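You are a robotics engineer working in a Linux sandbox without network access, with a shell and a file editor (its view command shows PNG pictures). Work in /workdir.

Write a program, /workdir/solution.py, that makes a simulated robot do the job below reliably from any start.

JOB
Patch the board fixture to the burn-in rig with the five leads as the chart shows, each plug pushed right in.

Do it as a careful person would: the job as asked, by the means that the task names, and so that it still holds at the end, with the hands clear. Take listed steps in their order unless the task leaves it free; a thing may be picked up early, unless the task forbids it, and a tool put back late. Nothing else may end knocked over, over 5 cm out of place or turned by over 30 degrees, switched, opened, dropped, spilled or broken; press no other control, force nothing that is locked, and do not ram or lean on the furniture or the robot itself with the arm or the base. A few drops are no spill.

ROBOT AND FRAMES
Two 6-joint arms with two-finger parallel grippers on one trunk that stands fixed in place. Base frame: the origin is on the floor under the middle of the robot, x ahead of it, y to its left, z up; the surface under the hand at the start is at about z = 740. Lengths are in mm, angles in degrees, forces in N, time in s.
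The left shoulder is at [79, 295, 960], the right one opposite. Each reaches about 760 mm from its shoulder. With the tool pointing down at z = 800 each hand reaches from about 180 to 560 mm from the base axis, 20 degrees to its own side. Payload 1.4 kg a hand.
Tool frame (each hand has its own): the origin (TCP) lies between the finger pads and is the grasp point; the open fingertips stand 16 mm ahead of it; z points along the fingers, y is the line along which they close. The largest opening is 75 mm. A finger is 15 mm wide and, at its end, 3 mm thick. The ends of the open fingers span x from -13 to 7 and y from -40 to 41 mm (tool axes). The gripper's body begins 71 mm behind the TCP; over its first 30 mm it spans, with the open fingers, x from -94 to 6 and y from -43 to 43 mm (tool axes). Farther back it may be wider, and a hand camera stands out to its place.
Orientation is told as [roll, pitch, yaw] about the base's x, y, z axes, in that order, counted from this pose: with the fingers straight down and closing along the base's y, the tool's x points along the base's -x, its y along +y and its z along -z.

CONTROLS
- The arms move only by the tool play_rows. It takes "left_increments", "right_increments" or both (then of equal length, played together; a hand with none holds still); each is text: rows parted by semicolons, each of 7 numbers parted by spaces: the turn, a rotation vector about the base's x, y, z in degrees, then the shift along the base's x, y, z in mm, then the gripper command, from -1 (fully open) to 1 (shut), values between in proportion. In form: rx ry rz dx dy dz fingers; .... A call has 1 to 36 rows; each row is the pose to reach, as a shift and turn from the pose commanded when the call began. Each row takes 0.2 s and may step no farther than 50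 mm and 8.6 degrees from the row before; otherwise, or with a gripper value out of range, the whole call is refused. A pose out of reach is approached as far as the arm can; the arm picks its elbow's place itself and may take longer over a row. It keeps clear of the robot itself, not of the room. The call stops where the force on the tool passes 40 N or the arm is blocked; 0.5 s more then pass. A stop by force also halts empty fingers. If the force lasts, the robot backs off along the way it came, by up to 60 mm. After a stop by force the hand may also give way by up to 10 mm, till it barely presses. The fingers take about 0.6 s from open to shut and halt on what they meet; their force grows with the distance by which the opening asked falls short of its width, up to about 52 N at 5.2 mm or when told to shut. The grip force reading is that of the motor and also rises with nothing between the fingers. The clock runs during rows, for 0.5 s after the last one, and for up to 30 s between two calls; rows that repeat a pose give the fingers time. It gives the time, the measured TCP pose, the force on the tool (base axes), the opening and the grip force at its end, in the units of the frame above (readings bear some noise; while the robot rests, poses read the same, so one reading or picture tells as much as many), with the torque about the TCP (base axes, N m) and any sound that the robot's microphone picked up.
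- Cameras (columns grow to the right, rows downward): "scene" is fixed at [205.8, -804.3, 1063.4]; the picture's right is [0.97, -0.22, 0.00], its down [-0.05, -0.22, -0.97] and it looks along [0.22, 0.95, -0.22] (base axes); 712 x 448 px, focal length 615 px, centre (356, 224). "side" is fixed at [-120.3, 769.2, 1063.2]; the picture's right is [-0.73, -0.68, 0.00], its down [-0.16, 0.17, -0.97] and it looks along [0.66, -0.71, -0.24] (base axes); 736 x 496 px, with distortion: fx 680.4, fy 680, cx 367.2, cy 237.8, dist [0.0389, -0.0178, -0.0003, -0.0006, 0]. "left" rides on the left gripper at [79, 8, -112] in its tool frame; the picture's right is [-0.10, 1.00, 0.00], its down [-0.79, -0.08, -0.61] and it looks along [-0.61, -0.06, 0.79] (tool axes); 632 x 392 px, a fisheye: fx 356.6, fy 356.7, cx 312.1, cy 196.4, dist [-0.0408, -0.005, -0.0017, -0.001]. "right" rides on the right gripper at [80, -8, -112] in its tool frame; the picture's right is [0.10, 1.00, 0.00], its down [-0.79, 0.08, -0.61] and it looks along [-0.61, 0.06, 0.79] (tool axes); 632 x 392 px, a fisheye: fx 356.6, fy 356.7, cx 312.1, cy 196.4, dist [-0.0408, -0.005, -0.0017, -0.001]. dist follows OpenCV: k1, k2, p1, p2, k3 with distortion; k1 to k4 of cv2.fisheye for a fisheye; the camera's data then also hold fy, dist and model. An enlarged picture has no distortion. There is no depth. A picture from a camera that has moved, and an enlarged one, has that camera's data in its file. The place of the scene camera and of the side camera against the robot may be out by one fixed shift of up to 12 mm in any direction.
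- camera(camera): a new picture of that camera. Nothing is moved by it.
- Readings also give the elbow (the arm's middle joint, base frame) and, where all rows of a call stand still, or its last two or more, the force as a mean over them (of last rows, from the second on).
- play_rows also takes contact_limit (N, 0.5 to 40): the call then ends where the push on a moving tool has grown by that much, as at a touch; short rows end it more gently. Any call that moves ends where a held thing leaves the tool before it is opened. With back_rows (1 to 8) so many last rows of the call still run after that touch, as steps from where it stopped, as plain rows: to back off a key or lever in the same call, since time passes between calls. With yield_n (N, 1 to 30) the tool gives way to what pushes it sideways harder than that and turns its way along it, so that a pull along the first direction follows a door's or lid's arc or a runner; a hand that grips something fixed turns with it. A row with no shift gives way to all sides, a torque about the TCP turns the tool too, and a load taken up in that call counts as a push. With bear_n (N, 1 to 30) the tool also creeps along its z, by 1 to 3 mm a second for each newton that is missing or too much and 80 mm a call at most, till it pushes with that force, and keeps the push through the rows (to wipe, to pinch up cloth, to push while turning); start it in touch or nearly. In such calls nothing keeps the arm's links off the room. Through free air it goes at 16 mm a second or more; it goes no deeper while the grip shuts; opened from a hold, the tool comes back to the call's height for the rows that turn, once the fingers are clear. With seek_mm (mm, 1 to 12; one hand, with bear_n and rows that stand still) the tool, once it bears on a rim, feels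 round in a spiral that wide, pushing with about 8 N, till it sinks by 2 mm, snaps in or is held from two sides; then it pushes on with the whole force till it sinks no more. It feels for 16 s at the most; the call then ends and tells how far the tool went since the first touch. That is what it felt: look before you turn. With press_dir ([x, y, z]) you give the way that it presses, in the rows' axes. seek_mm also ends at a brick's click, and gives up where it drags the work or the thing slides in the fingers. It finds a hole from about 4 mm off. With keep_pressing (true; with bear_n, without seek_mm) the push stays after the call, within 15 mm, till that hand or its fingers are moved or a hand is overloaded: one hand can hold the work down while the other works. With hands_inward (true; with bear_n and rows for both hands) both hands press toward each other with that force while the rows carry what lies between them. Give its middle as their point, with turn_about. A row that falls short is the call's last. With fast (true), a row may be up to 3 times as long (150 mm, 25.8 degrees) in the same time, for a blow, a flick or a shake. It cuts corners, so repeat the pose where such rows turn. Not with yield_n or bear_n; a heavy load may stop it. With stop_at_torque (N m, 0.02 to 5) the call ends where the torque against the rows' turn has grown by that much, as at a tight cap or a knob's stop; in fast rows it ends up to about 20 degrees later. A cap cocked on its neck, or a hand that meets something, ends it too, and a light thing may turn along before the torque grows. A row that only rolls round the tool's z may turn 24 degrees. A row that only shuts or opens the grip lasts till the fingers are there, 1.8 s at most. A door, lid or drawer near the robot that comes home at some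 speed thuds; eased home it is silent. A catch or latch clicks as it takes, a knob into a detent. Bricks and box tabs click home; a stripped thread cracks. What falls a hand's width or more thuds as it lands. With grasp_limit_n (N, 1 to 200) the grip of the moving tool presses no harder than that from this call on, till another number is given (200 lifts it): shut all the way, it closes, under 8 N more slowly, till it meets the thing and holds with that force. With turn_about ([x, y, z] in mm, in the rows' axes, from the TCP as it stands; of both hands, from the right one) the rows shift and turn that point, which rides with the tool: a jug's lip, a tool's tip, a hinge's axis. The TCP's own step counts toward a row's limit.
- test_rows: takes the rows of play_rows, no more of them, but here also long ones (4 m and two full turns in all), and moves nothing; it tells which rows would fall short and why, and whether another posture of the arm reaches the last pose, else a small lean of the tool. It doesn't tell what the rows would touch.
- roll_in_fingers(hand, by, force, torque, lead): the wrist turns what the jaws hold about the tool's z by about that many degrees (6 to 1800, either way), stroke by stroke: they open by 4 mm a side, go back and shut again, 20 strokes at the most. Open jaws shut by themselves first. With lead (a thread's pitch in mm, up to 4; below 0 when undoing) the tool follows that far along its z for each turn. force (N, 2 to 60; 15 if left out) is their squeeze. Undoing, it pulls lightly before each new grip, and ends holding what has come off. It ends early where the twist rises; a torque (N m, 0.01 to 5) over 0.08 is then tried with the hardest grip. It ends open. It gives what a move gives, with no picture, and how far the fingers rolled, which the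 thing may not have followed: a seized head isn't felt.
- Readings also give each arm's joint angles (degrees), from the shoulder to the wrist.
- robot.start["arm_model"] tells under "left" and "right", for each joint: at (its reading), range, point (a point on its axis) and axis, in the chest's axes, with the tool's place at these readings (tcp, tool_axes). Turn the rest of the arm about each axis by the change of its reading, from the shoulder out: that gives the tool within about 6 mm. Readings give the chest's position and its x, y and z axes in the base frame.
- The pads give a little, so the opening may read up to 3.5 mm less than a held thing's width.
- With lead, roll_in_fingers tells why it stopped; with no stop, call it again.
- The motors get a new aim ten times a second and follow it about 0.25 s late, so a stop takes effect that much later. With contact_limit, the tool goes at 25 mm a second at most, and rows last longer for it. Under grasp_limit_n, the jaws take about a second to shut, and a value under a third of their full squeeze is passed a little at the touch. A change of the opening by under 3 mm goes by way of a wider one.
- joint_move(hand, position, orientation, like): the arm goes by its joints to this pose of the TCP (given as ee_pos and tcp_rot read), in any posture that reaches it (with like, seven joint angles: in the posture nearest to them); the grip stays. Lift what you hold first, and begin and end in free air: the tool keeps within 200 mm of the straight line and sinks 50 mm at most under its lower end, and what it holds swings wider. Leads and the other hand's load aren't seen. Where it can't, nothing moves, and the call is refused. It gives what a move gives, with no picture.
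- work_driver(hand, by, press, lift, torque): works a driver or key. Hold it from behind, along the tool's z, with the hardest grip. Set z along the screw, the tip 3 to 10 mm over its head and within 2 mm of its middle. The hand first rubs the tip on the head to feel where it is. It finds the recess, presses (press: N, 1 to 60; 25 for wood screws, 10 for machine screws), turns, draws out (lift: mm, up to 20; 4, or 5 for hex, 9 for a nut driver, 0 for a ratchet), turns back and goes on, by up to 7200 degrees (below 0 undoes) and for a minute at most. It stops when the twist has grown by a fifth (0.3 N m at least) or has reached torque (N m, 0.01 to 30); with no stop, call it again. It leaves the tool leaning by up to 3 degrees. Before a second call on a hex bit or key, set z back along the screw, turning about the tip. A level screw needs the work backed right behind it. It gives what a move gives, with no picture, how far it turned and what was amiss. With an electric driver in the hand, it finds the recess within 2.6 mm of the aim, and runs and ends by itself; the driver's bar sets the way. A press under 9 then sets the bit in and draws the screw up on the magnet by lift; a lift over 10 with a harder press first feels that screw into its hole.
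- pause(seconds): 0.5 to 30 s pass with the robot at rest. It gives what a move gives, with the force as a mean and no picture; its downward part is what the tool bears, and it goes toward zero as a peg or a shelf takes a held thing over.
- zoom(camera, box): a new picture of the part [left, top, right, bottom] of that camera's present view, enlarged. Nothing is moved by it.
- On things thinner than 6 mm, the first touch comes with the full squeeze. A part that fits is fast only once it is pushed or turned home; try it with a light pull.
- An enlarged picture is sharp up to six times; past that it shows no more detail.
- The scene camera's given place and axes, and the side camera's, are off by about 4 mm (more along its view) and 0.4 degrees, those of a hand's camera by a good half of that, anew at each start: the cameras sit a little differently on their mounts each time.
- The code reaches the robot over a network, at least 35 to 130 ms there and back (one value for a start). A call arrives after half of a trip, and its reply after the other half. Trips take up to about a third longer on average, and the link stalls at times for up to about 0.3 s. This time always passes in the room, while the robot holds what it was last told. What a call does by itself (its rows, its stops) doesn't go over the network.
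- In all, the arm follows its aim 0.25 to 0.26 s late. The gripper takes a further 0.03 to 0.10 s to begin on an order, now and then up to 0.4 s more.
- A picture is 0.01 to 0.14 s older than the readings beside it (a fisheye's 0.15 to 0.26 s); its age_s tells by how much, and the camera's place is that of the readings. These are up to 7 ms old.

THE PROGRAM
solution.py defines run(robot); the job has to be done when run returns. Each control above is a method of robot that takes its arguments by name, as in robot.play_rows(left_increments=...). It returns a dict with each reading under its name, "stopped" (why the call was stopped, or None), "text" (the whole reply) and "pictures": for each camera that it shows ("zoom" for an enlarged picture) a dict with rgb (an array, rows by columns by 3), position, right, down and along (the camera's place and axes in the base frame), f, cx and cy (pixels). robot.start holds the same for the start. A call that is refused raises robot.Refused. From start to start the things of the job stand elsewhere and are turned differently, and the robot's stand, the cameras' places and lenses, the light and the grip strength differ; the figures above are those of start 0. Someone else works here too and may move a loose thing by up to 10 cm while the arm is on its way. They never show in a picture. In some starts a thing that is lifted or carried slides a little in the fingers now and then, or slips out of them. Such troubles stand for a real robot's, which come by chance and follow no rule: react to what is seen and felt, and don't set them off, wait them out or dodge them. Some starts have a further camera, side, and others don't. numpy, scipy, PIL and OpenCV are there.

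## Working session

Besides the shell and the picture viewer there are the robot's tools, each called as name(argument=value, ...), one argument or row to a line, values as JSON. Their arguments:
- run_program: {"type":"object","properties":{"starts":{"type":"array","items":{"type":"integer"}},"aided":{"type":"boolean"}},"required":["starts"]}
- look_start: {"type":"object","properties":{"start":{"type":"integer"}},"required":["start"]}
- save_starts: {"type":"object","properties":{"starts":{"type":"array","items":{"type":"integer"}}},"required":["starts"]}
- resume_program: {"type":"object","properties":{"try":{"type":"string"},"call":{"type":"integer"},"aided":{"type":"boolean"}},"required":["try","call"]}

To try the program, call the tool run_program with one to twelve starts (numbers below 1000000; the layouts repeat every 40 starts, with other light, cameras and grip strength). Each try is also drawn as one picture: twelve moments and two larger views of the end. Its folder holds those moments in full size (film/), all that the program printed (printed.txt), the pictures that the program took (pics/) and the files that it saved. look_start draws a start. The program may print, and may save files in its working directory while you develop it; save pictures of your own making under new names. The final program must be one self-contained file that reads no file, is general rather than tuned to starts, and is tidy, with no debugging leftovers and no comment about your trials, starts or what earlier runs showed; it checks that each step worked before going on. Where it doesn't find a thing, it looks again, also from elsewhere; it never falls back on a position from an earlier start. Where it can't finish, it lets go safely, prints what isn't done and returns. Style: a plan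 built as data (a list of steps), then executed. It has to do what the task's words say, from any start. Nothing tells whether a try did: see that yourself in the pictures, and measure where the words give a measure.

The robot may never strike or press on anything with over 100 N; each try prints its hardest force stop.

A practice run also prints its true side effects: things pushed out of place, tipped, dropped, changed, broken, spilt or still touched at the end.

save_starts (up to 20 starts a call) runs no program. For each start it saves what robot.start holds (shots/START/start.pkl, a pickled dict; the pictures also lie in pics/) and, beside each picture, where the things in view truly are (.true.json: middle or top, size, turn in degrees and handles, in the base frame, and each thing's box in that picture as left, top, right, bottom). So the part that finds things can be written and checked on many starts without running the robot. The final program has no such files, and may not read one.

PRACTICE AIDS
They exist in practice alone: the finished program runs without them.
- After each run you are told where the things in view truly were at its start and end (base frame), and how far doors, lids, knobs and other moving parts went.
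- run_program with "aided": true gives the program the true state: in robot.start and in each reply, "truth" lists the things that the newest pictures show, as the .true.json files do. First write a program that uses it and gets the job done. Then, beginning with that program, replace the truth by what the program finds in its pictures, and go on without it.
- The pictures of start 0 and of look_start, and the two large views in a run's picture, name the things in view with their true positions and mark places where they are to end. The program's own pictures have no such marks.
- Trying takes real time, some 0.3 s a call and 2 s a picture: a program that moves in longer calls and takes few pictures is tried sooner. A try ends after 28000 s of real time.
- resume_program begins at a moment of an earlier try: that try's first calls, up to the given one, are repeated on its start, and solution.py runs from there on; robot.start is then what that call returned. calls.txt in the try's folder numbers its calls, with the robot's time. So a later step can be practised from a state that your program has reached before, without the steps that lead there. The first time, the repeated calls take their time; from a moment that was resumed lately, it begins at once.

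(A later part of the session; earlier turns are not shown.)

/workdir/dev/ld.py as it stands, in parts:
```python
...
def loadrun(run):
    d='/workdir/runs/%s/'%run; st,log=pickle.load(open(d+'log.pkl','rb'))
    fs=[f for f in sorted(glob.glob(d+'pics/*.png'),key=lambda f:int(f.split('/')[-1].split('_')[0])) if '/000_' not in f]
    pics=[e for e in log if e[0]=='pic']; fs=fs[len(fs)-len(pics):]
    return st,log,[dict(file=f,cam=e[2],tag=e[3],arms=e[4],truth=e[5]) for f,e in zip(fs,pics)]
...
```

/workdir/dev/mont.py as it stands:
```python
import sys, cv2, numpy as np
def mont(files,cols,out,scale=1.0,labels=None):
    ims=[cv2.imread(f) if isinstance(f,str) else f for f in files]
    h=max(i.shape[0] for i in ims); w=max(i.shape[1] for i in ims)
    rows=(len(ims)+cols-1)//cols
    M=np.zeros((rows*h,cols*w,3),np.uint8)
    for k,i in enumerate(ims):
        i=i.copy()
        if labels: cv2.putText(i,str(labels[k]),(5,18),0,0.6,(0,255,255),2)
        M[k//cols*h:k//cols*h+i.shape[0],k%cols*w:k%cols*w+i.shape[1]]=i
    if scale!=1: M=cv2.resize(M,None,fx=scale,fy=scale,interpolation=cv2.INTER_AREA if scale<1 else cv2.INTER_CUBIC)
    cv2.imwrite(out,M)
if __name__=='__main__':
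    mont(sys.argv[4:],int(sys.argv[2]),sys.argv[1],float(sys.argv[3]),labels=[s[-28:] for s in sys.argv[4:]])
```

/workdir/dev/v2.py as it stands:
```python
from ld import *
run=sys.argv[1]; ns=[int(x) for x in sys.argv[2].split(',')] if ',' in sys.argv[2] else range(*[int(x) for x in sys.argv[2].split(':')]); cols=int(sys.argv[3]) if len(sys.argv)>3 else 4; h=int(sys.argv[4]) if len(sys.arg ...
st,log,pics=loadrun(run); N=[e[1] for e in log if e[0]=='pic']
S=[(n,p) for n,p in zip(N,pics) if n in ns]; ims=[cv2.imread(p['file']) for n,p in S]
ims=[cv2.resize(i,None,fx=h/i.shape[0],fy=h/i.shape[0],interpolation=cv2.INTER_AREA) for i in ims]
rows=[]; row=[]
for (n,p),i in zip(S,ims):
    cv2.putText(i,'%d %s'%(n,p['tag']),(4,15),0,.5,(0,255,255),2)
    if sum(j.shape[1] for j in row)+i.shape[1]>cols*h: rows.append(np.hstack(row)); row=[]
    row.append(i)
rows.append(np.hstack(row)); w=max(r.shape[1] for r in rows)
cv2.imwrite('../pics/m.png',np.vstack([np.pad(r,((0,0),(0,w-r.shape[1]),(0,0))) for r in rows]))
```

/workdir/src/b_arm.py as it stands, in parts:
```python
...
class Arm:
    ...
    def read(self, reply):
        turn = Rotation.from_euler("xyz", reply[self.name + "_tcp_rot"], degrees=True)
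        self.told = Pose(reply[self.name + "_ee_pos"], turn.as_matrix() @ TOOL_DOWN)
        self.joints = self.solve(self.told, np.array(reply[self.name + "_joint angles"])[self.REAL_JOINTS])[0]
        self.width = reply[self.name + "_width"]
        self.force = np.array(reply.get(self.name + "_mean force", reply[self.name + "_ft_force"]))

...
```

run_program(
  starts=[19,3,14,1],
  aided=true,
)

```text
start 19: the program ran to its end; ended at 1114 s after 404 calls; force stops 0; side effects: none; picture: runs/029_start19/film.png
truly, at the start (base frame, mm): red lead middle [334.0, -282.0, 743.0]; red plug middle [328.0, -178.0, 746.0], turned -24.0 degrees; red plug middle [285.0, -190.0, 746.0], turned -16.0 degrees; black lead middle [524.0, 358.0, 743.0]; black plug middle [555.0, 259.0, 746.0], turned -89.0 degrees; black plug middle [511.0, 255.0, 746.0], turned -79.0 degrees; yellow lead middle [256.0, 338.0, 743.0]; yellow plug middle [287.0, 239.0, 746.0], turned -60.0 degrees; yellow plug middle [243.0, 235.0, 746.0], turned -89.0 degrees; blue lead middle [410.0, 281.0, 743.0]; blue plug middle [391.0, 179.0, 746.0], turned -106.0 degrees; blue plug middle [350.0, 196.0, 746.0], turned -140.0 degrees; white lead middle [450.0, -326.0, 743.0]; white plug middle [467.0, -224.0, 746.0], turned -56.0 degrees; white plug middle [423.0, -226.0, 746.0], turned -52.0 degrees; patch chart middle [709.0, 120.0, 873.0], turned -93.0 degrees
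truly, at the end (base frame, mm): red lead middle [468.0, 92.0, 883.0]; red plug middle [505.0, 128.0, 808.0], turned -45.0 degrees; red plug middle [403.0, 100.0, 784.0], turned 21.0 degrees; black lead middle [474.0, -7.0, 865.0]; black plug middle [403.0, 20.0, 784.0], turned -159.0 degrees; black plug middle [505.0, 56.0, 808.0], turned 134.0 degrees; yellow lead middle [448.0, 0.0, 878.0]; yellow plug middle [505.0, -16.0, 808.0], turned 134.0 degrees; yellow plug middle [403.0, 60.0, 784.0], turned -159.0 degrees; blue lead middle [492.0, -60.0, 846.0]; blue plug middle [403.0, -60.0, 784.0], turned -159.0 degrees; blue plug middle [505.0, 20.0, 808.0], turned 134.0 degrees; white lead middle [470.0, -34.0, 880.0]; white plug middle [505.0, -88.0, 808.0], turned -46.0 degrees; white plug middle [403.0, -20.0, 784.0], turned 21.0 degrees
[92] Plug the white lead into the rig: stopped in row 22 (left hand): the arm was blocked; the commanded pose is now the measured one
[196] Plug the yellow lead into the fixture: stopped in row 22 (right hand): the arm was blocked; the commanded pose is now the measured one
[401] All leads are patched as the chart shows.
[401] VERDICT 10 seen; OK

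start 3: the program ran to its end; ended at 1429 s after 670 calls; force stops 0; side effects: none; picture: runs/029_start3/film.png
truly, at the start (base frame, mm): red lead middle [370.0, -271.0, 743.0]; red plug middle [424.0, -182.0, 746.0], turned -58.0 degrees; red plug middle [382.0, -168.0, 746.0], turned -51.0 degrees; black lead middle [664.0, 386.0, 743.0]; black plug middle [715.0, 296.0, 746.0], turned -76.0 degrees; black plug middle [673.0, 282.0, 746.0], turned -67.0 degrees; yellow lead middle [429.0, 406.0, 745.0]; yellow plug middle [408.0, 304.0, 746.0], turned -115.0 degrees; yellow plug middle [368.0, 323.0, 746.0], turned -115.0 degrees; blue lead middle [432.0, 387.0, 744.0]; blue plug middle [498.0, 308.0, 746.0], turned -175.0 degrees; blue plug middle [459.0, 288.0, 746.0], turned 165.0 degrees; white lead middle [585.0, -255.0, 743.0]; white plug middle [556.0, -155.0, 746.0], turned -30.0 degrees; white plug middle [517.0, -176.0, 746.0], turned -26.0 degrees
truly, at the end (base frame, mm): red lead middle [499.0, 203.0, 821.0]; red plug middle [453.0, 150.0, 784.0], turned 22.0 degrees; red plug middle [555.0, 178.0, 808.0], turned -46.0 degrees; black lead middle [664.0, 386.0, 743.0]; black plug middle [715.0, 296.0, 746.0], turned -76.0 degrees; black plug middle [673.0, 282.0, 746.0], turned -67.0 degrees; yellow lead middle [468.0, 253.0, 745.0]; yellow plug middle [381.0, 296.0, 747.0], turned -17.0 degrees; yellow plug middle [392.0, 316.0, 746.0], turned 128.0 degrees; blue lead middle [513.0, 5.0, 882.0]; blue plug middle [555.0, 70.0, 808.0], turned 135.0 degrees; blue plug middle [453.0, -10.0, 784.0], turned -129.0 degrees; white lead middle [504.0, -73.0, 797.0]; white plug middle [555.0, -38.0, 808.0], turned -46.0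 degrees; white plug middle [432.0, 29.0, 778.0], turned 0.0 degrees
[81] Take the plugs of the white lead in both hands: the fingers missed the plug
[106] Plug the white lead into the rig: stopped in row 8 (left hand): the arm was blocked; the commanded pose is now the measured one
[132] Plug the white lead into the fixture: the plug has slid in the fingers
[138] Pick up the white lead: the plug is not where it should be
[146] Pick up the white lead: the plug is not where it should be
[153] Pick up the white lead: the plug is not where it should be
[160] Put down what is still held of the white lead: the right hand cannot reach [415.  71. 856.]
[171] Pick up the yellow lead: the yellow plug is no longer there
[182] Pick up the yellow lead: the yellow plug is no longer there
[191] Pick up the yellow lead: the yellow plug is no longer there
[201] Pick up the yellow lead: the yellow plug is no longer there
[211] Pick up the yellow lead: the yellow plug is no longer there
[222] Pick up the yellow lead: the yellow plug is no longer there
[338] Pick up the black lead: no black plug was found within reach
[390] Pick up the black lead: no black plug was found within reach
[444] Pick up the black lead: no black plug was found within reach
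[493] Pick up the black lead: no black plug was found within reach
[548] Pick up the black lead: no black plug was found within reach
[601] Pick up the black lead: no black plug was found within reach
[667] Not done: the white lead's plug at the fixture, the yellow lead's plug at the rig, the yellow lead's plug at the fixture, the black lead's plug at the rig, the black lead's plug at the fixture
[667] VERDICT 10 seen; ['bla r6 [673. 282. 746.] t90', 'bla r6 [715. 296. 746.] t90', 'whi f1 [432.  29. 778.] t90', 'yel f4 [381. 296. 747.] t88', 'yel f4 [392. 316. 746.] t91']

start 14: the program ran to its end; ended at 1943 s after 769 calls; force stops 0; side effects: none; picture: runs/029_start14/film.png
truly, at the start (base frame, mm): red lead middle [434.0, -338.0, 743.0]; red plug middle [461.0, -238.0, 746.0], turned -42.0 degrees; red plug middle [417.0, -236.0, 746.0], turned -35.0 degrees; black lead middle [596.0, 359.0, 743.0]; black plug middle [586.0, 256.0, 746.0], turned -111.0 degrees; black plug middle [544.0, 269.0, 746.0], turned -102.0 degrees; yellow lead middle [374.0, 285.0, 743.0]; yellow plug middle [357.0, 183.0, 746.0], turned -87.0 degrees; yellow plug middle [316.0, 199.0, 746.0], turned -115.0 degrees; blue lead middle [463.0, 304.0, 743.0]; blue plug middle [494.0, 205.0, 746.0], turned -78.0 degrees; blue plug middle [450.0, 201.0, 746.0], turned -112.0 degrees; white lead middle [594.0, -305.0, 743.0]; white plug middle [667.0, -231.0, 746.0], turned -91.0 degrees; white plug middle [630.0, -207.0, 746.0], turned -87.0 degrees; patch chart middle [733.0, 84.0, 873.0], turned -90.0 degrees
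truly, at the end (base frame, mm): red lead middle [496.0, 165.0, 834.0]; red plug middle [453.0, 100.0, 784.0], turned 21.0 degrees; red plug middle [555.0, 128.0, 808.0], turned -48.0 degrees; black lead middle [436.0, 362.0, 744.0]; black plug middle [427.0, 260.0, 747.0], turned -61.0 degrees; black plug middle [346.0, 325.0, 748.0], turned -168.0 degrees; yellow lead middle [502.0, -26.0, 827.0]; yellow plug middle [453.0, 60.0, 784.0], turned -159.0 degrees; yellow plug middle [555.0, -16.0, 808.0], turned 134.0 degrees; blue lead middle [507.0, -38.0, 885.0]; blue plug middle [555.0, 20.0, 808.0], turned 134.0 degrees; blue plug middle [453.0, -60.0, 784.0], turned -159.0 degrees; white lead middle [594.0, -305.0, 743.0]; white plug middle [667.0, -231.0, 746.0], turned -91.0 degrees; white plug middle [630.0, -207.0, 746.0], turned -87.0 degrees
[84] Pick up the white lead: no white plug was found within reach
[136] Pick up the white lead: no white plug was found within reach
[185] Pick up the white lead: no white plug was found within reach
[233] Pick up the white lead: no white plug was found within reach
[279] Pick up the white lead: no white plug was found within reach
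[331] Pick up the white lead: no white plug was found within reach
[376] Plug the yellow lead into the rig: stopped in row 8 (left hand): the arm was blocked; the commanded pose is now the measured one
[408] Plug the yellow lead into the fixture: stopped in row 22 (right hand): the arm was blocked; the commanded pose is now the measured one
[558] Plug the black lead into the rig: the plug did not go in
[584] Plug the black lead into the rig: the plug did not go in
[610] Plug the black lead into the rig: the plug did not go in
[636] Plug the black lead into the rig: the plug did not go in
[662] Plug the black lead into the rig: the plug did not go in
[688] Plug the black lead into the rig: the plug did not go in
[766] Not done: the white lead's plug at the rig, the white lead's plug at the fixture, the black lead's plug at the rig, the black lead's plug at the fixture
[766] VERDICT 10 seen; ['bla f4 [346. 325. 748.] t90', 'bla f4 [427. 260. 747.] t90', 'whi r0 [ 630. -207.  746.] t90', 'whi r0 [ 667. -231.  746.] t90']

start 1: the program ran to its end; ended at 1589 s after 638 calls; force stops 0; side effects: none; picture: runs/029_start1/film.png
truly, at the start (base frame, mm): red lead middle [396.0, -381.0, 743.0]; red plug middle [439.0, -287.0, 746.0], turned -52.0 degrees; red plug middle [396.0, -278.0, 746.0], turned -44.0 degrees; black lead middle [600.0, 230.0, 743.0]; black plug middle [612.0, 127.0, 746.0], turned -99.0 degrees; black plug middle [568.0, 132.0, 746.0], turned -90.0 degrees; yellow lead middle [305.0, 237.0, 743.0]; yellow plug middle [351.0, 144.0, 746.0], turned -51.0 degrees; yellow plug middle [308.0, 134.0, 746.0], turned -80.0 degrees; blue lead middle [468.0, 248.0, 743.0]; blue plug middle [514.0, 155.0, 746.0], turned -69.0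 degrees; blue plug middle [471.0, 144.0, 746.0], turned -103.0 degrees; white lead middle [496.0, -428.0, 743.0]; white plug middle [540.0, -334.0, 746.0], turned -72.0 degrees; white plug middle [497.0, -325.0, 746.0], turned -68.0 degrees
truly, at the end (base frame, mm): red lead middle [497.0, 42.0, 881.0]; red plug middle [555.0, 28.0, 808.0], turned 48.0 degrees; red plug middle [453.0, 0.0, 784.0], turned -22.0 degrees; black lead middle [396.0, -255.0, 748.0]; black plug middle [375.0, -325.0, 749.0], turned -88.0 degrees; black plug middle [446.0, -307.0, 748.0], turned -97.0 degrees; yellow lead middle [506.0, -95.0, 882.0]; yellow plug middle [453.0, -40.0, 784.0], turned 160.0 degrees; yellow plug middle [555.0, -116.0, 808.0], turned -97.0 degrees; blue lead middle [533.0, -158.0, 821.0]; blue plug middle [555.0, -80.0, 808.0], turned -136.0 degrees; blue plug middle [453.0, -160.0, 784.0], turned 160.0 degrees; white lead middle [523.0, -111.0, 869.0]; white plug middle [453.0, -120.0, 784.0], turned -20.0 degrees; white plug middle [555.0, -188.0, 808.0], turned 45.0 degrees
[103] Plug the red lead into the fixture: stopped in row 22 (left hand): the arm was blocked; the commanded pose is now the measured one
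[143] Pick up the black lead: the black plug is no longer there
[162] Pick up the black lead: the black plug is no longer there
[208] Pick up the black lead: no black plug was found within reach
[249] Pick up the black lead: no black plug was found within reach
[293] Pick up the black lead: no black plug was found within reach
[363] Take the plugs of the black lead in both hands: the fingers missed the plug
[433] Plug the blue lead into the fixture: stopped in row 22 (left hand): the arm was blocked; the commanded pose is now the measured one
[448] Plug the blue lead into the fixture: stopped in row 8 (left hand): the arm was blocked; the commanded pose is now the measured one
[463] Plug the blue lead into the fixture: stopped in row 8 (left hand): the arm was blocked; the commanded pose is now the measured one
[476] Plug the blue lead into the fixture: stopped in row 8 (left hand): the arm was blocked; the commanded pose is now the measured one
[489] Plug the blue lead into the fixture: stopped in row 8 (left hand): the arm was blocked; the commanded pose is now the measured one
[635] Not done: the black lead's plug at the rig, the black lead's plug at the fixture
[635] VERDICT 10 seen; ['bla f0 [ 375. -325.  749.] t85', 'bla f0 [ 446. -307.  748.] t90', 'red r6 [555.  28. 808.] t0']
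```

```bash
cd /workdir/runs; sed -n '/CONNECT_RIG white/,/CONNECT_FIXTURE white/p' 029_start19/notes.txt | head -22 | cut -c1-170; echo; awk '$1>=425 && $1<=510' 029_start1/notes.txt | grep -v '##\|RECOVER\|FETCH\|SHARE\|CONNECT_RIG' | cut -c1-150
```

```text
  80 CONNECT_RIG white
  83   tip [-1.  -2.9 12. ] tr0.77 ps0.73 [-2.   0.  14.9] a55 s0 r-0 F [ 1.3 -0.6  0.2] T:whi [ -6.7 -12.4  25.7] t2
  85   tip [-0.9  0.8  1.3] tr0.73 ps0.76 [-2.2 -0.  15.1] a55 s0 r-0 F [-0.8  0.4  0.6] T:whi [-5.7 -8.4 15.7] t2
  87   tip [ 0.2 -0.2 -2.8] tr0.74 ps0.80 [-1.8  0.  14.5] a55 s0 r-1 F [-2.1 -0.5  0.3] T:whi [ -3.7 -10.4  11.7] t2
  89   tip [-0.5  0.2 -8.3] tr0.58 ps0.80 [-1.7  0.1 14.2] a55 s0 r-1 F [-1.4 -0.6  7. ] T:whi [ -4.7 -10.4   5.7] t3
  91   tip [-0.7  0.4 -9.7] tr0.62 ps0.87 [-1.3  0.1 13.6] a55 s0 r-1 F [-1.6  0.5 10.6] T:whi [ -4.7 -10.4   3.7] t3
  92   STOP stopped in row 22 (left hand): the arm was blocked; the commanded pose is now the measured one [('heard', 'snap')]
  92 ## Plug the white lead into the rig: stopped in row 22 (left hand): the arm was blocked; the commanded pose is now the measured one
  92 RECOVER
  93   STOP None [('heard', 'pop')]
  94 FETCH white
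  94 SHARE white
  94 CONNECT_RIG white
  97   tip [-3.4  3.3 12.7] tr0.77 ps0.78 [-1.3  0.1 13.4] a55 s0 r-1 F [ 0.8 -0.2  0.7] T:whi [-2.7 -7.4 26.7] t2
  99   tip [-3.6  1.4 -0.4] tr0.74 ps0.89 [-1.1  0.1 13.2] a55 s0 r-1 F [-0.1 -0.1  1.5] T:whi [-4.7 -8.4 13.7] t2
 101   tip [-1.2 -0.  -3.9] tr0.71 ps0.75 [-1.2  0.1 13.2] a55 s0 r-1 F [-4.4 -0.6  2.9] T:whi [ -3.7 -11.4   9.7] t1
 103   tip [-1.7  0.2 -8.8] tr0.63 ps0.83 [-1.2  0.1 13.3] a55 s0 r-1 F [-2.3  0.2  9.2] T:whi [ -4.7 -10.4   4.7] t3
 104   STOP None [('heard', 'snap')]
 110 CONNECT_FIXTURE white

 426   tip [ 1.1  0.7 -1.2] tr0.77 ps0.84 [-0.9  0.1 15.6] a54 s-0 r-2 F [-1.5  0.9  0.5] T:blu [-15.7 -17.3  13.6] t2
 428   tip [ 2.  -0.2 -4.4] tr0.74 ps0.85 [-0.8  0.1 15.7] a54 s0 r-2 F [ 3.5 -0.9 -0.3] T:blu [-15.7 -17.3  10.6] t1
 430   tip [ 1.5 -0.1 -8.8] tr0.74 ps0.93 [-0.8  0.1 15.7] a54 s0 r-2 F [0.3 0.9 8. ] T:blu [-15.7 -17.3   5.6] t2
 432   tip [  1.2  -0.3 -10.5] tr0.76 ps0.80 [-0.3  0.2 15.6] a54 s0 r-2 F [0.1 1.3 7.6] T:blu [-15.7 -17.3   4.6] t1
 433   STOP stopped in row 22 (left hand): the arm was blocked; the commanded pose is now the measured one [('heard', 'snap')]
 435 CONNECT_FIXTURE blue
 436   STOP None [('heard', 'pop')]
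 438   tip [ 0.2 -3.3 17.5] tr0.78 ps0.85 [-0.8  0.1 15.6] a54 s-0 r-2 F [-0.1 -0.3  0.1] T:blu [-17.7 -20.3  31.6] t1
 440   tip [-1.6 -0.7  3.2] tr0.80 ps0.89 [-0.8  0.1 15.6] a54 s-0 r-2 F [ 0.  -0.3  1.2] T:blu [-18.7 -17.3  17.6] t2
 442   tip [ 1.9 -0.2 -2.5] tr0.79 ps0.93 [-1.1  0.1 16. ] a54 s-0 r-2 F [-1.2  1.4  0.3] T:blu [-15.7 -18.3  12.6] t2
 444   tip [ 1.  -0.2 -9.6] tr0.77 ps0.67 [-0.7  0.1 15.9] a54 s-0 r-2 F [-0.5  0.6  7.2] T:blu [-16.7 -17.3   5.6] t1
 446   tip [  1.    0.  -10.3] tr0.75 ps0.80 [-0.5  0.2 15.5] a54 s0 r-2 F [-0.9 -0.   9.1] T:blu [-16.7 -18.3   4.6] t2
 447   STOP None [('heard', 'snap')]
 448   STOP stopped in row 8 (left hand): the arm was blocked; the commanded pose is now the measured one []
 450 CONNECT_FIXTURE blue
 451   STOP None [('heard', 'pop')]
 453   tip [-0.1 -2.1 17.1] tr0.78 ps0.80 [-0.8  0.1 15.6] a54 s-0 r-2 F [ 0.4 -0.5  0.2] T:blu [-17.7 -19.3  31.6] t1
 455   tip [-1.4 -0.1 -0.2] tr0.77 ps0.93 [-0.8  0.1 15.5] a54 s-0 r-3 F [-1.2  1.5  1.1] T:blu [-18.7 -17.3  14.6] t1
 457   tip [ 2.5 -0.4 -1.4] tr0.77 ps0.85 [-1.   0.1 15.7] a54 s-0 r-2 F [-1.2 -0.5  1.2] T:blu [-15.7 -18.3  13.6] t2
 459   tip [ 1.5 -0.2 -4.5] tr0.77 ps0.78 [-0.9  0.1 15.7] a54 s-0 r-2 F [ 3.8 -1.8  0.4] T:blu [-16.7 -17.3  10.6] t1
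 461   tip [ 1.5  0.  -9.1] tr0.76 ps0.87 [-0.8  0.2 15.6] a54 s0 r-2 F [-3.4  2.2  6.8] T:blu [-16.7 -17.3   5.6] t1
 462   STOP None [('heard', 'snap')]
 463   STOP stopped in row 8 (left hand): the arm was blocked; the commanded pose is now the measured one []
 465 CONNECT_FIXTURE blue
 466   STOP None [('heard', 'pop')]
 468   tip [ 3.1 -1.7 20.1] tr0.83 ps0.84 [-0.7  0.1 15.4] a54 s-0 r-2 F [-0.2  0.7  0.6] T:blu [-14.7 -19.3  34.6] t1
 470   tip [ 0.1  1.  -0.5] tr0.77 ps0.91 [-1.   0.1 15.7] a54 s-0 r-2 F [-0.4 -0.1  1.9] T:blu [-17.7 -16.3  14.6] t2
 472   tip [ 1.8 -0.1 -3. ] tr0.76 ps0.78 [-0.9  0.1 15.7] a54 s0 r-2 F [-3.5  1.6  1.9] T:blu [-15.7 -18.3  11.6] t2
 474   tip [  1.2  -0.  -10.3] tr0.76 ps0.67 [-0.   0.2 15.8] a54 s0 r-2 F [-0.9 -0.5  8.1] T:blu [-16.7 -17.3   5.6] t1
 475   STOP None [('heard', 'snap')]
 476   STOP stopped in row 8 (left hand): the arm was blocked; the commanded pose is now the measured one []
 477   STOP None [('heard', 'pop')]
 478 CONNECT_FIXTURE blue
 481   tip [ 0.8  0.2 13.7] tr0.80 ps0.82 [-0.8  0.1 15.5] a54 s-0 r-2 F [ 0.3 -0.7 -0.2] T:blu [-16.7 -17.3  28.6] t1
 483   tip [-0.2  0.8  1.9] tr0.83 ps0.87 [-1.   0.1 15.9] a54 s-0 r-2 F [ 0.9 -1.   0.6] T:blu [-17.7 -16.3  16.6] t1
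 485   tip [ 1.4 -0.1 -4. ] tr0.80 ps0.84 [-0.9  0.2 15.6] a54 s0 r-3 F [-3.   2.7  2.2] T:blu [-15.7 -18.3  10.6] t2
 487   tip [  1.7  -0.1 -10.4] tr0.73 ps0.73 [-0.5  0.2 15.6] a54 s0 r-3 F [-1.5 -0.1  7.6] T:blu [-15.7 -17.3   4.6] t1
 488   STOP None [('heard', 'snap')]
 489   STOP stopped in row 8 (left hand): the arm was blocked; the commanded pose is now the measured one []
 491 CONNECT_FIXTURE blue
 492   STOP None [('heard', 'pop')]
 494   tip [ 3.2 -1.7 19.4] tr0.78 ps0.84 [-0.7  0.1 15.4] a54 s-0 r-2 F [ 0.5  0.2 -0.6] T:blu [-14.7 -19.3  34.6] t1
 496   tip [-1.6  0.5 -0.3] tr0.80 ps0.89 [-0.8  0.1 15.5] a54 s-0 r-2 F [-2.9  1.9  1.8] T:blu [-18.7 -16.3  14.6] t1
 498   tip [ 1.3 -0.1 -3.5] tr0.79 ps0.80 [-0.9  0.1 15.7] a54 s0 r-2 F [-3.   0.7  2.8] T:blu [-15.7 -18.3  11.6] t2
 500   tip [  1.1  -0.2 -10.7] tr0.74 ps0.80 [-0.8  0.1 15.8] a54 s-0 r-3 F [-1.5 -0.1  7.7] T:blu [-16.7 -17.3   4.6] t1
 501   STOP None [('heard', 'snap')]
 510  lying 14 [359.7 159.6 741.5] -75 sh0.85 sc0.77 T:yel [ -8.7 -15.6   4.5] t90
```

```bash
cd /workdir/runs; awk '$1>=40 && $1<=225' 029_start3/notes.txt | grep -v 'RECOVER\|FETCH\|None None' | cut -c1-150
```

```text
  41  lying 14 [ 527.5 -170.3  739.9] 120 sh0.80 sc0.71 T:whi [-10.5  -5.7   6.1] t90
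  42  lying 14 [ 566.9 -148.3  738.1] 121 sh0.76 sc0.73 T:whi [-10.9  -6.7   7.9] t90
  42  grasp right [ 527.5 -170.3  739.9] 90
  45  lying 14 [ 563.  -150.3  739.1] 121 sh0.77 sc0.73 T:whi [-7.  -4.7  6.9] t90
  46  lying 14 [ 525.1 -172.9  737.6] 120 sh0.68 sc0.71 T:whi [-8.1 -3.1  8.4] t90
  46  grasp right [ 525.1 -172.9  737.6] 90
  48  lying 16 [ 524.4 -171.9  739.4] 120 sh0.68 sc0.71 T:whi [-7.4 -4.1  6.6] t90
  50  lying 7 [ 523.3 -170.7  741.5] 120 sh0.71 sc0.65 T:whi [-6.3 -5.3  4.5] t90
  53  held right 10.9 [-0.4  0.6 17. ] a90 s1 r-0 from [ 0.3 -2.5 14.9] a90 s-0 r1 sh0.51 sc0.61
  55 SHARE white
  59  standing 55 [363.4 -43.1 876.5] [-9.8  4.8  4. ] tilt [-0.4 -0.3] sh0.92 sc0.73 T:whi [-10.4  -5.9  -0.5] t1
  61  standing 16 [365.1 -50.5 876.1] [ 1.7 -7.4 -0.4] tilt [-0.2 -0.1] sh0.78 sc0.67 T:whi [-12.1   0.5  -0.1] t2
  63  standing 6 [363.2 -45.9 877.4] [-1.9  4.5  1.3] tilt [-0.6 -0.4] sh0.76 sc0.78 T:whi [-10.2  -4.1  -1.4] t2
  65  standing 4 [362.5 -45.9 878.1] [-0.7  0.   0.6] tilt [-0.6 -0.4] sh0.86 sc0.76 T:whi [-9.5 -4.1 -2.1] t2
  67  held left 11.2 [ 1.3  0.2 15. ] a55 s-0 r-2 from [ 1.2  0.3 15.1] a55 s-0 r0 sh0.82 sc0.75
  73  standing 55 [347.4  54.2 888.7] [-5.8 -4.5  1.4] tilt [ 4.  -2.6] sh0.77 sc0.63 T:whi [-14.4 -11.2   1.3] t14
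  75  standing 16 [345.3  51.7 890.2] [-2.  -2.5  1.5] tilt [ 4.2 -2.7] sh0.62 sc0.67 T:whi [-11.3  -9.7   0.8] t14
  77  standing 6 [338.   40.8 890.8] [ -7.4 -10.9   0.5] tilt [ 4.3 -2.7] sh0.61 sc0.65 T:whi [-4.   1.2  0.2] t14
  79  standing 4 [341.   46.4 891.9] [3.  5.6 1.1] tilt [ 4.7 -2.9] sh0.61 sc0.56 T:whi [-7.  -4.4 -0.9] t14
  81 ## Take the plugs of the white lead in both hands: the fingers missed the plug
  84 SHARE white
  87  standing 55 [346.3  55.4 889.1] [-6.6 -2.3  0.4] tilt [ 4.4 -2.9] sh0.77 sc0.57 T:whi [-12.3 -12.4   1.9] t14
  89  standing 16 [345.8  52.6 891.1] [-0.5 -2.8  2. ] tilt [ 4.4 -2.8] sh0.66 sc0.66 T:whi [-11.8 -10.6  -0.1] t14
  91  standing 6 [342.7  48.6 892. ] [-3.1 -4.1  1. ] tilt [ 4.3 -2.7] sh0.63 sc0.68 T:whi [-8.7 -6.6 -0. ] t14
  93  standing 4 [343.2  47.7 892.2] [ 0.5 -0.9  0.2] tilt [ 4.4 -2.7] sh0.63 sc0.63 T:whi [-8.2 -4.7 -0.2] t14
  95  held right 10.9 [-3.2  0.1 17.8] a55 s-0 r1 from [-0.3 -1.  14.4] a55 s-0 r-34 sh0.49 sc0.57
  95 CONNECT_RIG white
  98   tip [-1.9 -0.5 13.4] tr0.75 ps0.84 [ 1.6  0.1 14.4] a55 s0 r-3 F [-0.6 -0.6 -0.3] T:whi [-11.2  -6.7  27.5] t1
 100   tip [-2.4 -0.5 -0.6] tr0.75 ps0.84 [ 1.7  0.2 14.2] a55 s0 r-3 F [-1.7 -0.3  1.8] T:whi [-12.2  -6.7  13.5] t1
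 102   tip [-1.   0.  -3.4] tr0.72 ps0.84 [ 1.7  0.2 14.2] a55 s0 r-3 F [-3.  -1.4  1.9] T:whi [-10.2  -7.7  10.5] t1
 104   tip [-1.1 -0.1 -9.4] tr0.61 ps0.90 [ 1.7  0.1 14.3] a55 s-0 r-2 F [-3.5 -0.2  8. ] T:whi [-10.2  -7.7   4.5] t2
 105   STOP None [('heard', 'snap')]
 106   STOP stopped in row 8 (left hand): the arm was blocked; the commanded pose is now the measured one []
 106 ## Plug the white lead into the rig: stopped in row 8 (left hand): the arm was blocked; the commanded pose is now the measured one
 107   STOP None [('heard', 'pop')]
 108 SHARE white
 108 CONNECT_RIG white
 111   tip [-2.  -1.9  6.7] tr0.72 ps0.84 [ 1.7  0.2 14.2] a55 s0 r-2 F [-1.1 -0.1  0. ] T:whi [-12.2  -7.7  20.5] t0
 113   tip [-3.6 -1.3 -0.4] tr0.71 ps0.82 [ 1.7  0.2 14.3] a55 s0 r-3 F [-1.8 -1.2  2. ] T:whi [-13.2  -5.7  13.5] t1
 115   tip [-0.5 -0.1 -3.5] tr0.74 ps0.85 [ 1.6  0.1 14.4] a55 s0 r-3 F [-4.4 -0.4  2.1] T:whi [-10.2  -7.7  10.5] t1
 117   tip [ -1.5   0.3 -10. ] tr0.64 ps0.90 [ 1.7  0.2 14.3] a55 s0 r-3 F [-3.  -0.2  8.8] T:whi [-10.2  -7.7   3.5] t2
 118   STOP None [('heard', 'snap')]
 124 CONNECT_FIXTURE white
 127   tip [ 3.4  1.  16. ] tr0.74 ps0.53 [-2.4  0.3 16.5] a47 s0 r1 F [-1.4 -1.2 -0.7] T:whi [-8.3 -5.  30.6] t14
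 130   tip [-3.3 -3.  -0.5] tr0.79 ps0.67 [-2.9  0.1 17. ] a47 s-1 r1 F [-1.7 -0.4  1.9] T:whi [-11.3 -10.   14.6] t6
 132 ## Plug the white lead into the fixture: the plug has slid in the fingers
 134 UNPLUG white
 138 ## Pick up the white lead: the plug is not where it should be
 142 UNPLUG white
 146 ## Pick up the white lead: the plug is not where it should be
 149 UNPLUG white
 153 ## Pick up the white lead: the plug is not where it should be
 160 ## Put down what is still held of the white lead: the right hand cannot reach [415.  71. 856.]
 168  lying 14 [370.4 328.6 743.1] -113 sh0.82 sc0.74 T:yel [-2.4 -5.6  2.9] t89
 168  grasp left [370.4 328.6 743.1] 55.0
 171 ## Pick up the yellow lead: the yellow plug is no longer there
 178  lying 14 [370.2 328.7 742.2] -113 sh0.73 sc0.74 T:yel [-2.2 -5.7  3.8] t89
 178  grasp left [370.2 328.7 742.2] 55.0
 182 ## Pick up the yellow lead: the yellow plug is no longer there
 189  lying 14 [370.2 328.7 742.2] -113 sh0.81 sc0.72 T:yel [-2.2 -5.7  3.8] t89
 189  grasp left [370.2 328.7 742.2] 55.0
 191 ## Pick up the yellow lead: the yellow plug is no longer there
 198  lying 14 [370.5 328.6 742.9] -113 sh0.85 sc0.74 T:yel [-2.5 -5.6  3.1] t89
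 198  grasp left [370.5 328.6 742.9] 55.0
 201 ## Pick up the yellow lead: the yellow plug is no longer there
 208  lying 14 [370.4 328.6 742.9] -113 sh0.80 sc0.72 T:yel [-2.4 -5.6  3.1] t89
 208  grasp left [370.4 328.6 742.9] 55.0
 211 ## Pick up the yellow lead: the yellow plug is no longer there
 218  lying 14 [370.5 328.2 744.2] -113 sh0.78 sc0.75 T:yel [-2.5 -5.2  1.8] t89
 218  grasp left [370.5 328.2 744.2] 55.0
 222 ## Pick up the yellow lead: the yellow plug is no longer there
```

```bash
cd /workdir/runs; for r in 029_*; do echo $r $(stat -c %y $r/pics/* | sort | sed -n '1p;$p' | cut -c12-19) $(stat -c %y $r/notes.txt | cut -c12-19); done; awk '$1>=290 && $1<=340' 029_start3/notes.txt | cut -c1-110 | grep -v 'None None'; awk '$1>=30 && $1<=84' 029_start14/notes.txt | cut -c1-110| grep -v 'None None'; cd ../dev; python v2.py 029_start3 73,77,79,93,95,127,129,130,132,138,171 5 300
```

```text
029_start1 00:00:00 00:00:00 22:24:21
029_start14 00:00:00 00:00:00 22:36:05
029_start19 00:00:00 00:00:00 22:16:54
029_start3 00:00:00 00:00:00 22:21:10
 291  lying 14 [721.9 304.8 745.9] -73 sh0.76 sc0.73 T:bla [-6.9 -8.8  0.1] t90
 292  lying 14 [680.5 291.5 744. ] -75 sh0.52 sc0.62 T:bla [-7.5 -9.5  2. ] t90
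 301  lying 14 [676.5 292.  744.3] -74 sh0.65 sc0.70 T:bla [ -3.5 -10.    1.7] t90
 302  lying 14 [718.5 306.  744.4] -74 sh0.65 sc0.72 T:bla [ -3.5 -10.    1.6] t90
 319  lying 14 [680.1 293.7 736. ] -72 sh0.71 sc0.62 T:bla [ -7.1 -11.7  10. ] t90
 330  lying 14 [675.4 283.  749.6] -74 sh0.72 sc0.64 T:bla [-2.4 -1.  -3.6] t90
 333  lying 14 [722.6 308.6 735.5] -73 sh0.71 sc0.68 T:bla [ -7.6 -12.6  10.5] t90
 334  lying 14 [678.2 295.8 739.2] -72 sh0.75 sc0.63 T:bla [ -5.2 -13.8   6.8] t90
 338 ## Pick up the black lead: no black plug was found within reach
 338 RECOVER
 340 FETCH black
  33 fix [460.4  14.4 771. ] -0.8 [7, 7]
  36 chart [('white', 0, 1), ('yellow', 2, 3), ('blue', 3, 0), ('black', 4, 2), ('red', 6, 4)] [669.3  76.8 74
  36 FETCH white
  41  lying 14 [ 680.6 -241.8  733.9] 58 sh0.78 sc0.78 T:whi [-13.6  10.8  12.1] t90
  42  lying 14 [ 641.5 -217.   735.1] 58 sh0.80 sc0.80 T:whi [-11.5  10.   10.9] t90
  48  lying 14 [ 675.  -240.7  733.8] 58 sh0.80 sc0.75 T:whi [-8.   9.7 12.2] t90
  49  lying 14 [ 637.4 -216.4  733.2] 58 sh0.81 sc0.73 T:whi [-7.4  9.4 12.8] t90
  66  lying 14 [ 674.4 -239.9  735.2] 57 sh0.85 sc0.58 T:whi [-7.4  8.9 10.8] t90
  67  lying 14 [ 637.  -215.6  734.4] 57 sh0.82 sc0.54 T:whi [-7.   8.6 11.6] t90
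  70  lying 14 [ 641.4 -223.9  736.5] 57 sh0.85 sc0.76 T:whi [-11.4  16.9   9.5] t90
  71  lying 14 [ 672.  -237.4  746.5] 59 sh0.77 sc0.75 T:whi [-5.   6.4 -0.5] t90
  82  lying 14 [ 670.5 -244.1  739.4] 57 sh0.89 sc0.66 T:whi [-3.5 13.1  6.6] t90
  84 ## Pick up the white lead: no white plug was found within reach
  84 RECOVER
```

View /workdir/pics/m.png

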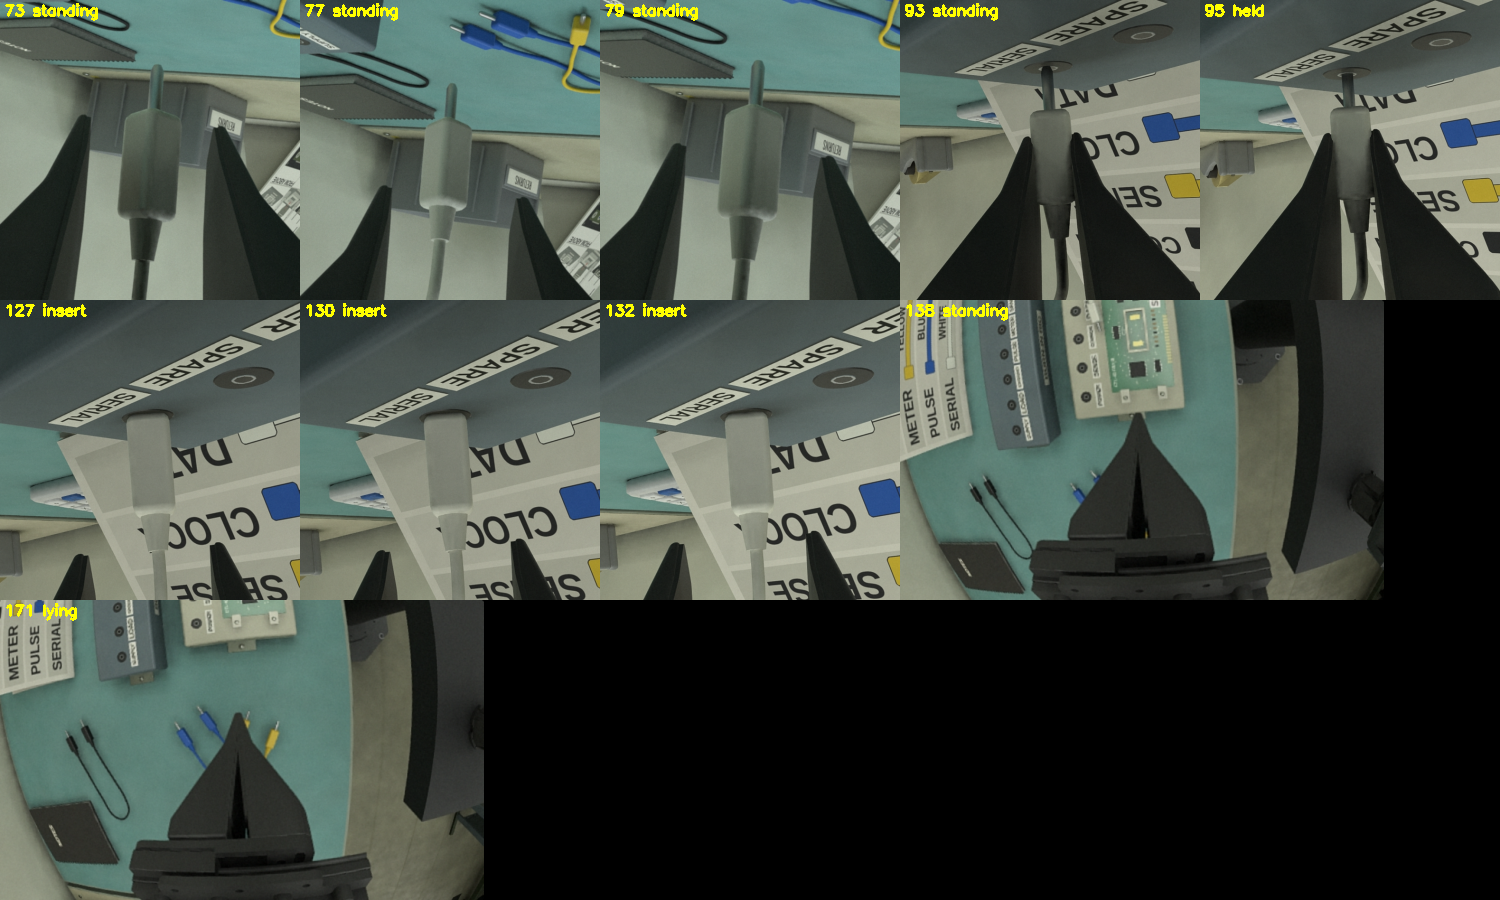

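```bash
cd /workdir/dev; python - <<'E'
s=open('ld.py').read()
s=s.replace("fs=fs[len(fs)-len(pics):]","fs=fs[:-3] if 'VERDICT' in open(d+'notes.txt').read() or any('scene' in f for f in fs[-3:]) else fs; fs=fs[len(fs)-len(pics):]")
open('ld.py','w').write(s)
E
python v2.py 029_start3 73,79,95,127,129,130,132,138,146,170,171 5 300
```

```text
(no output)
```

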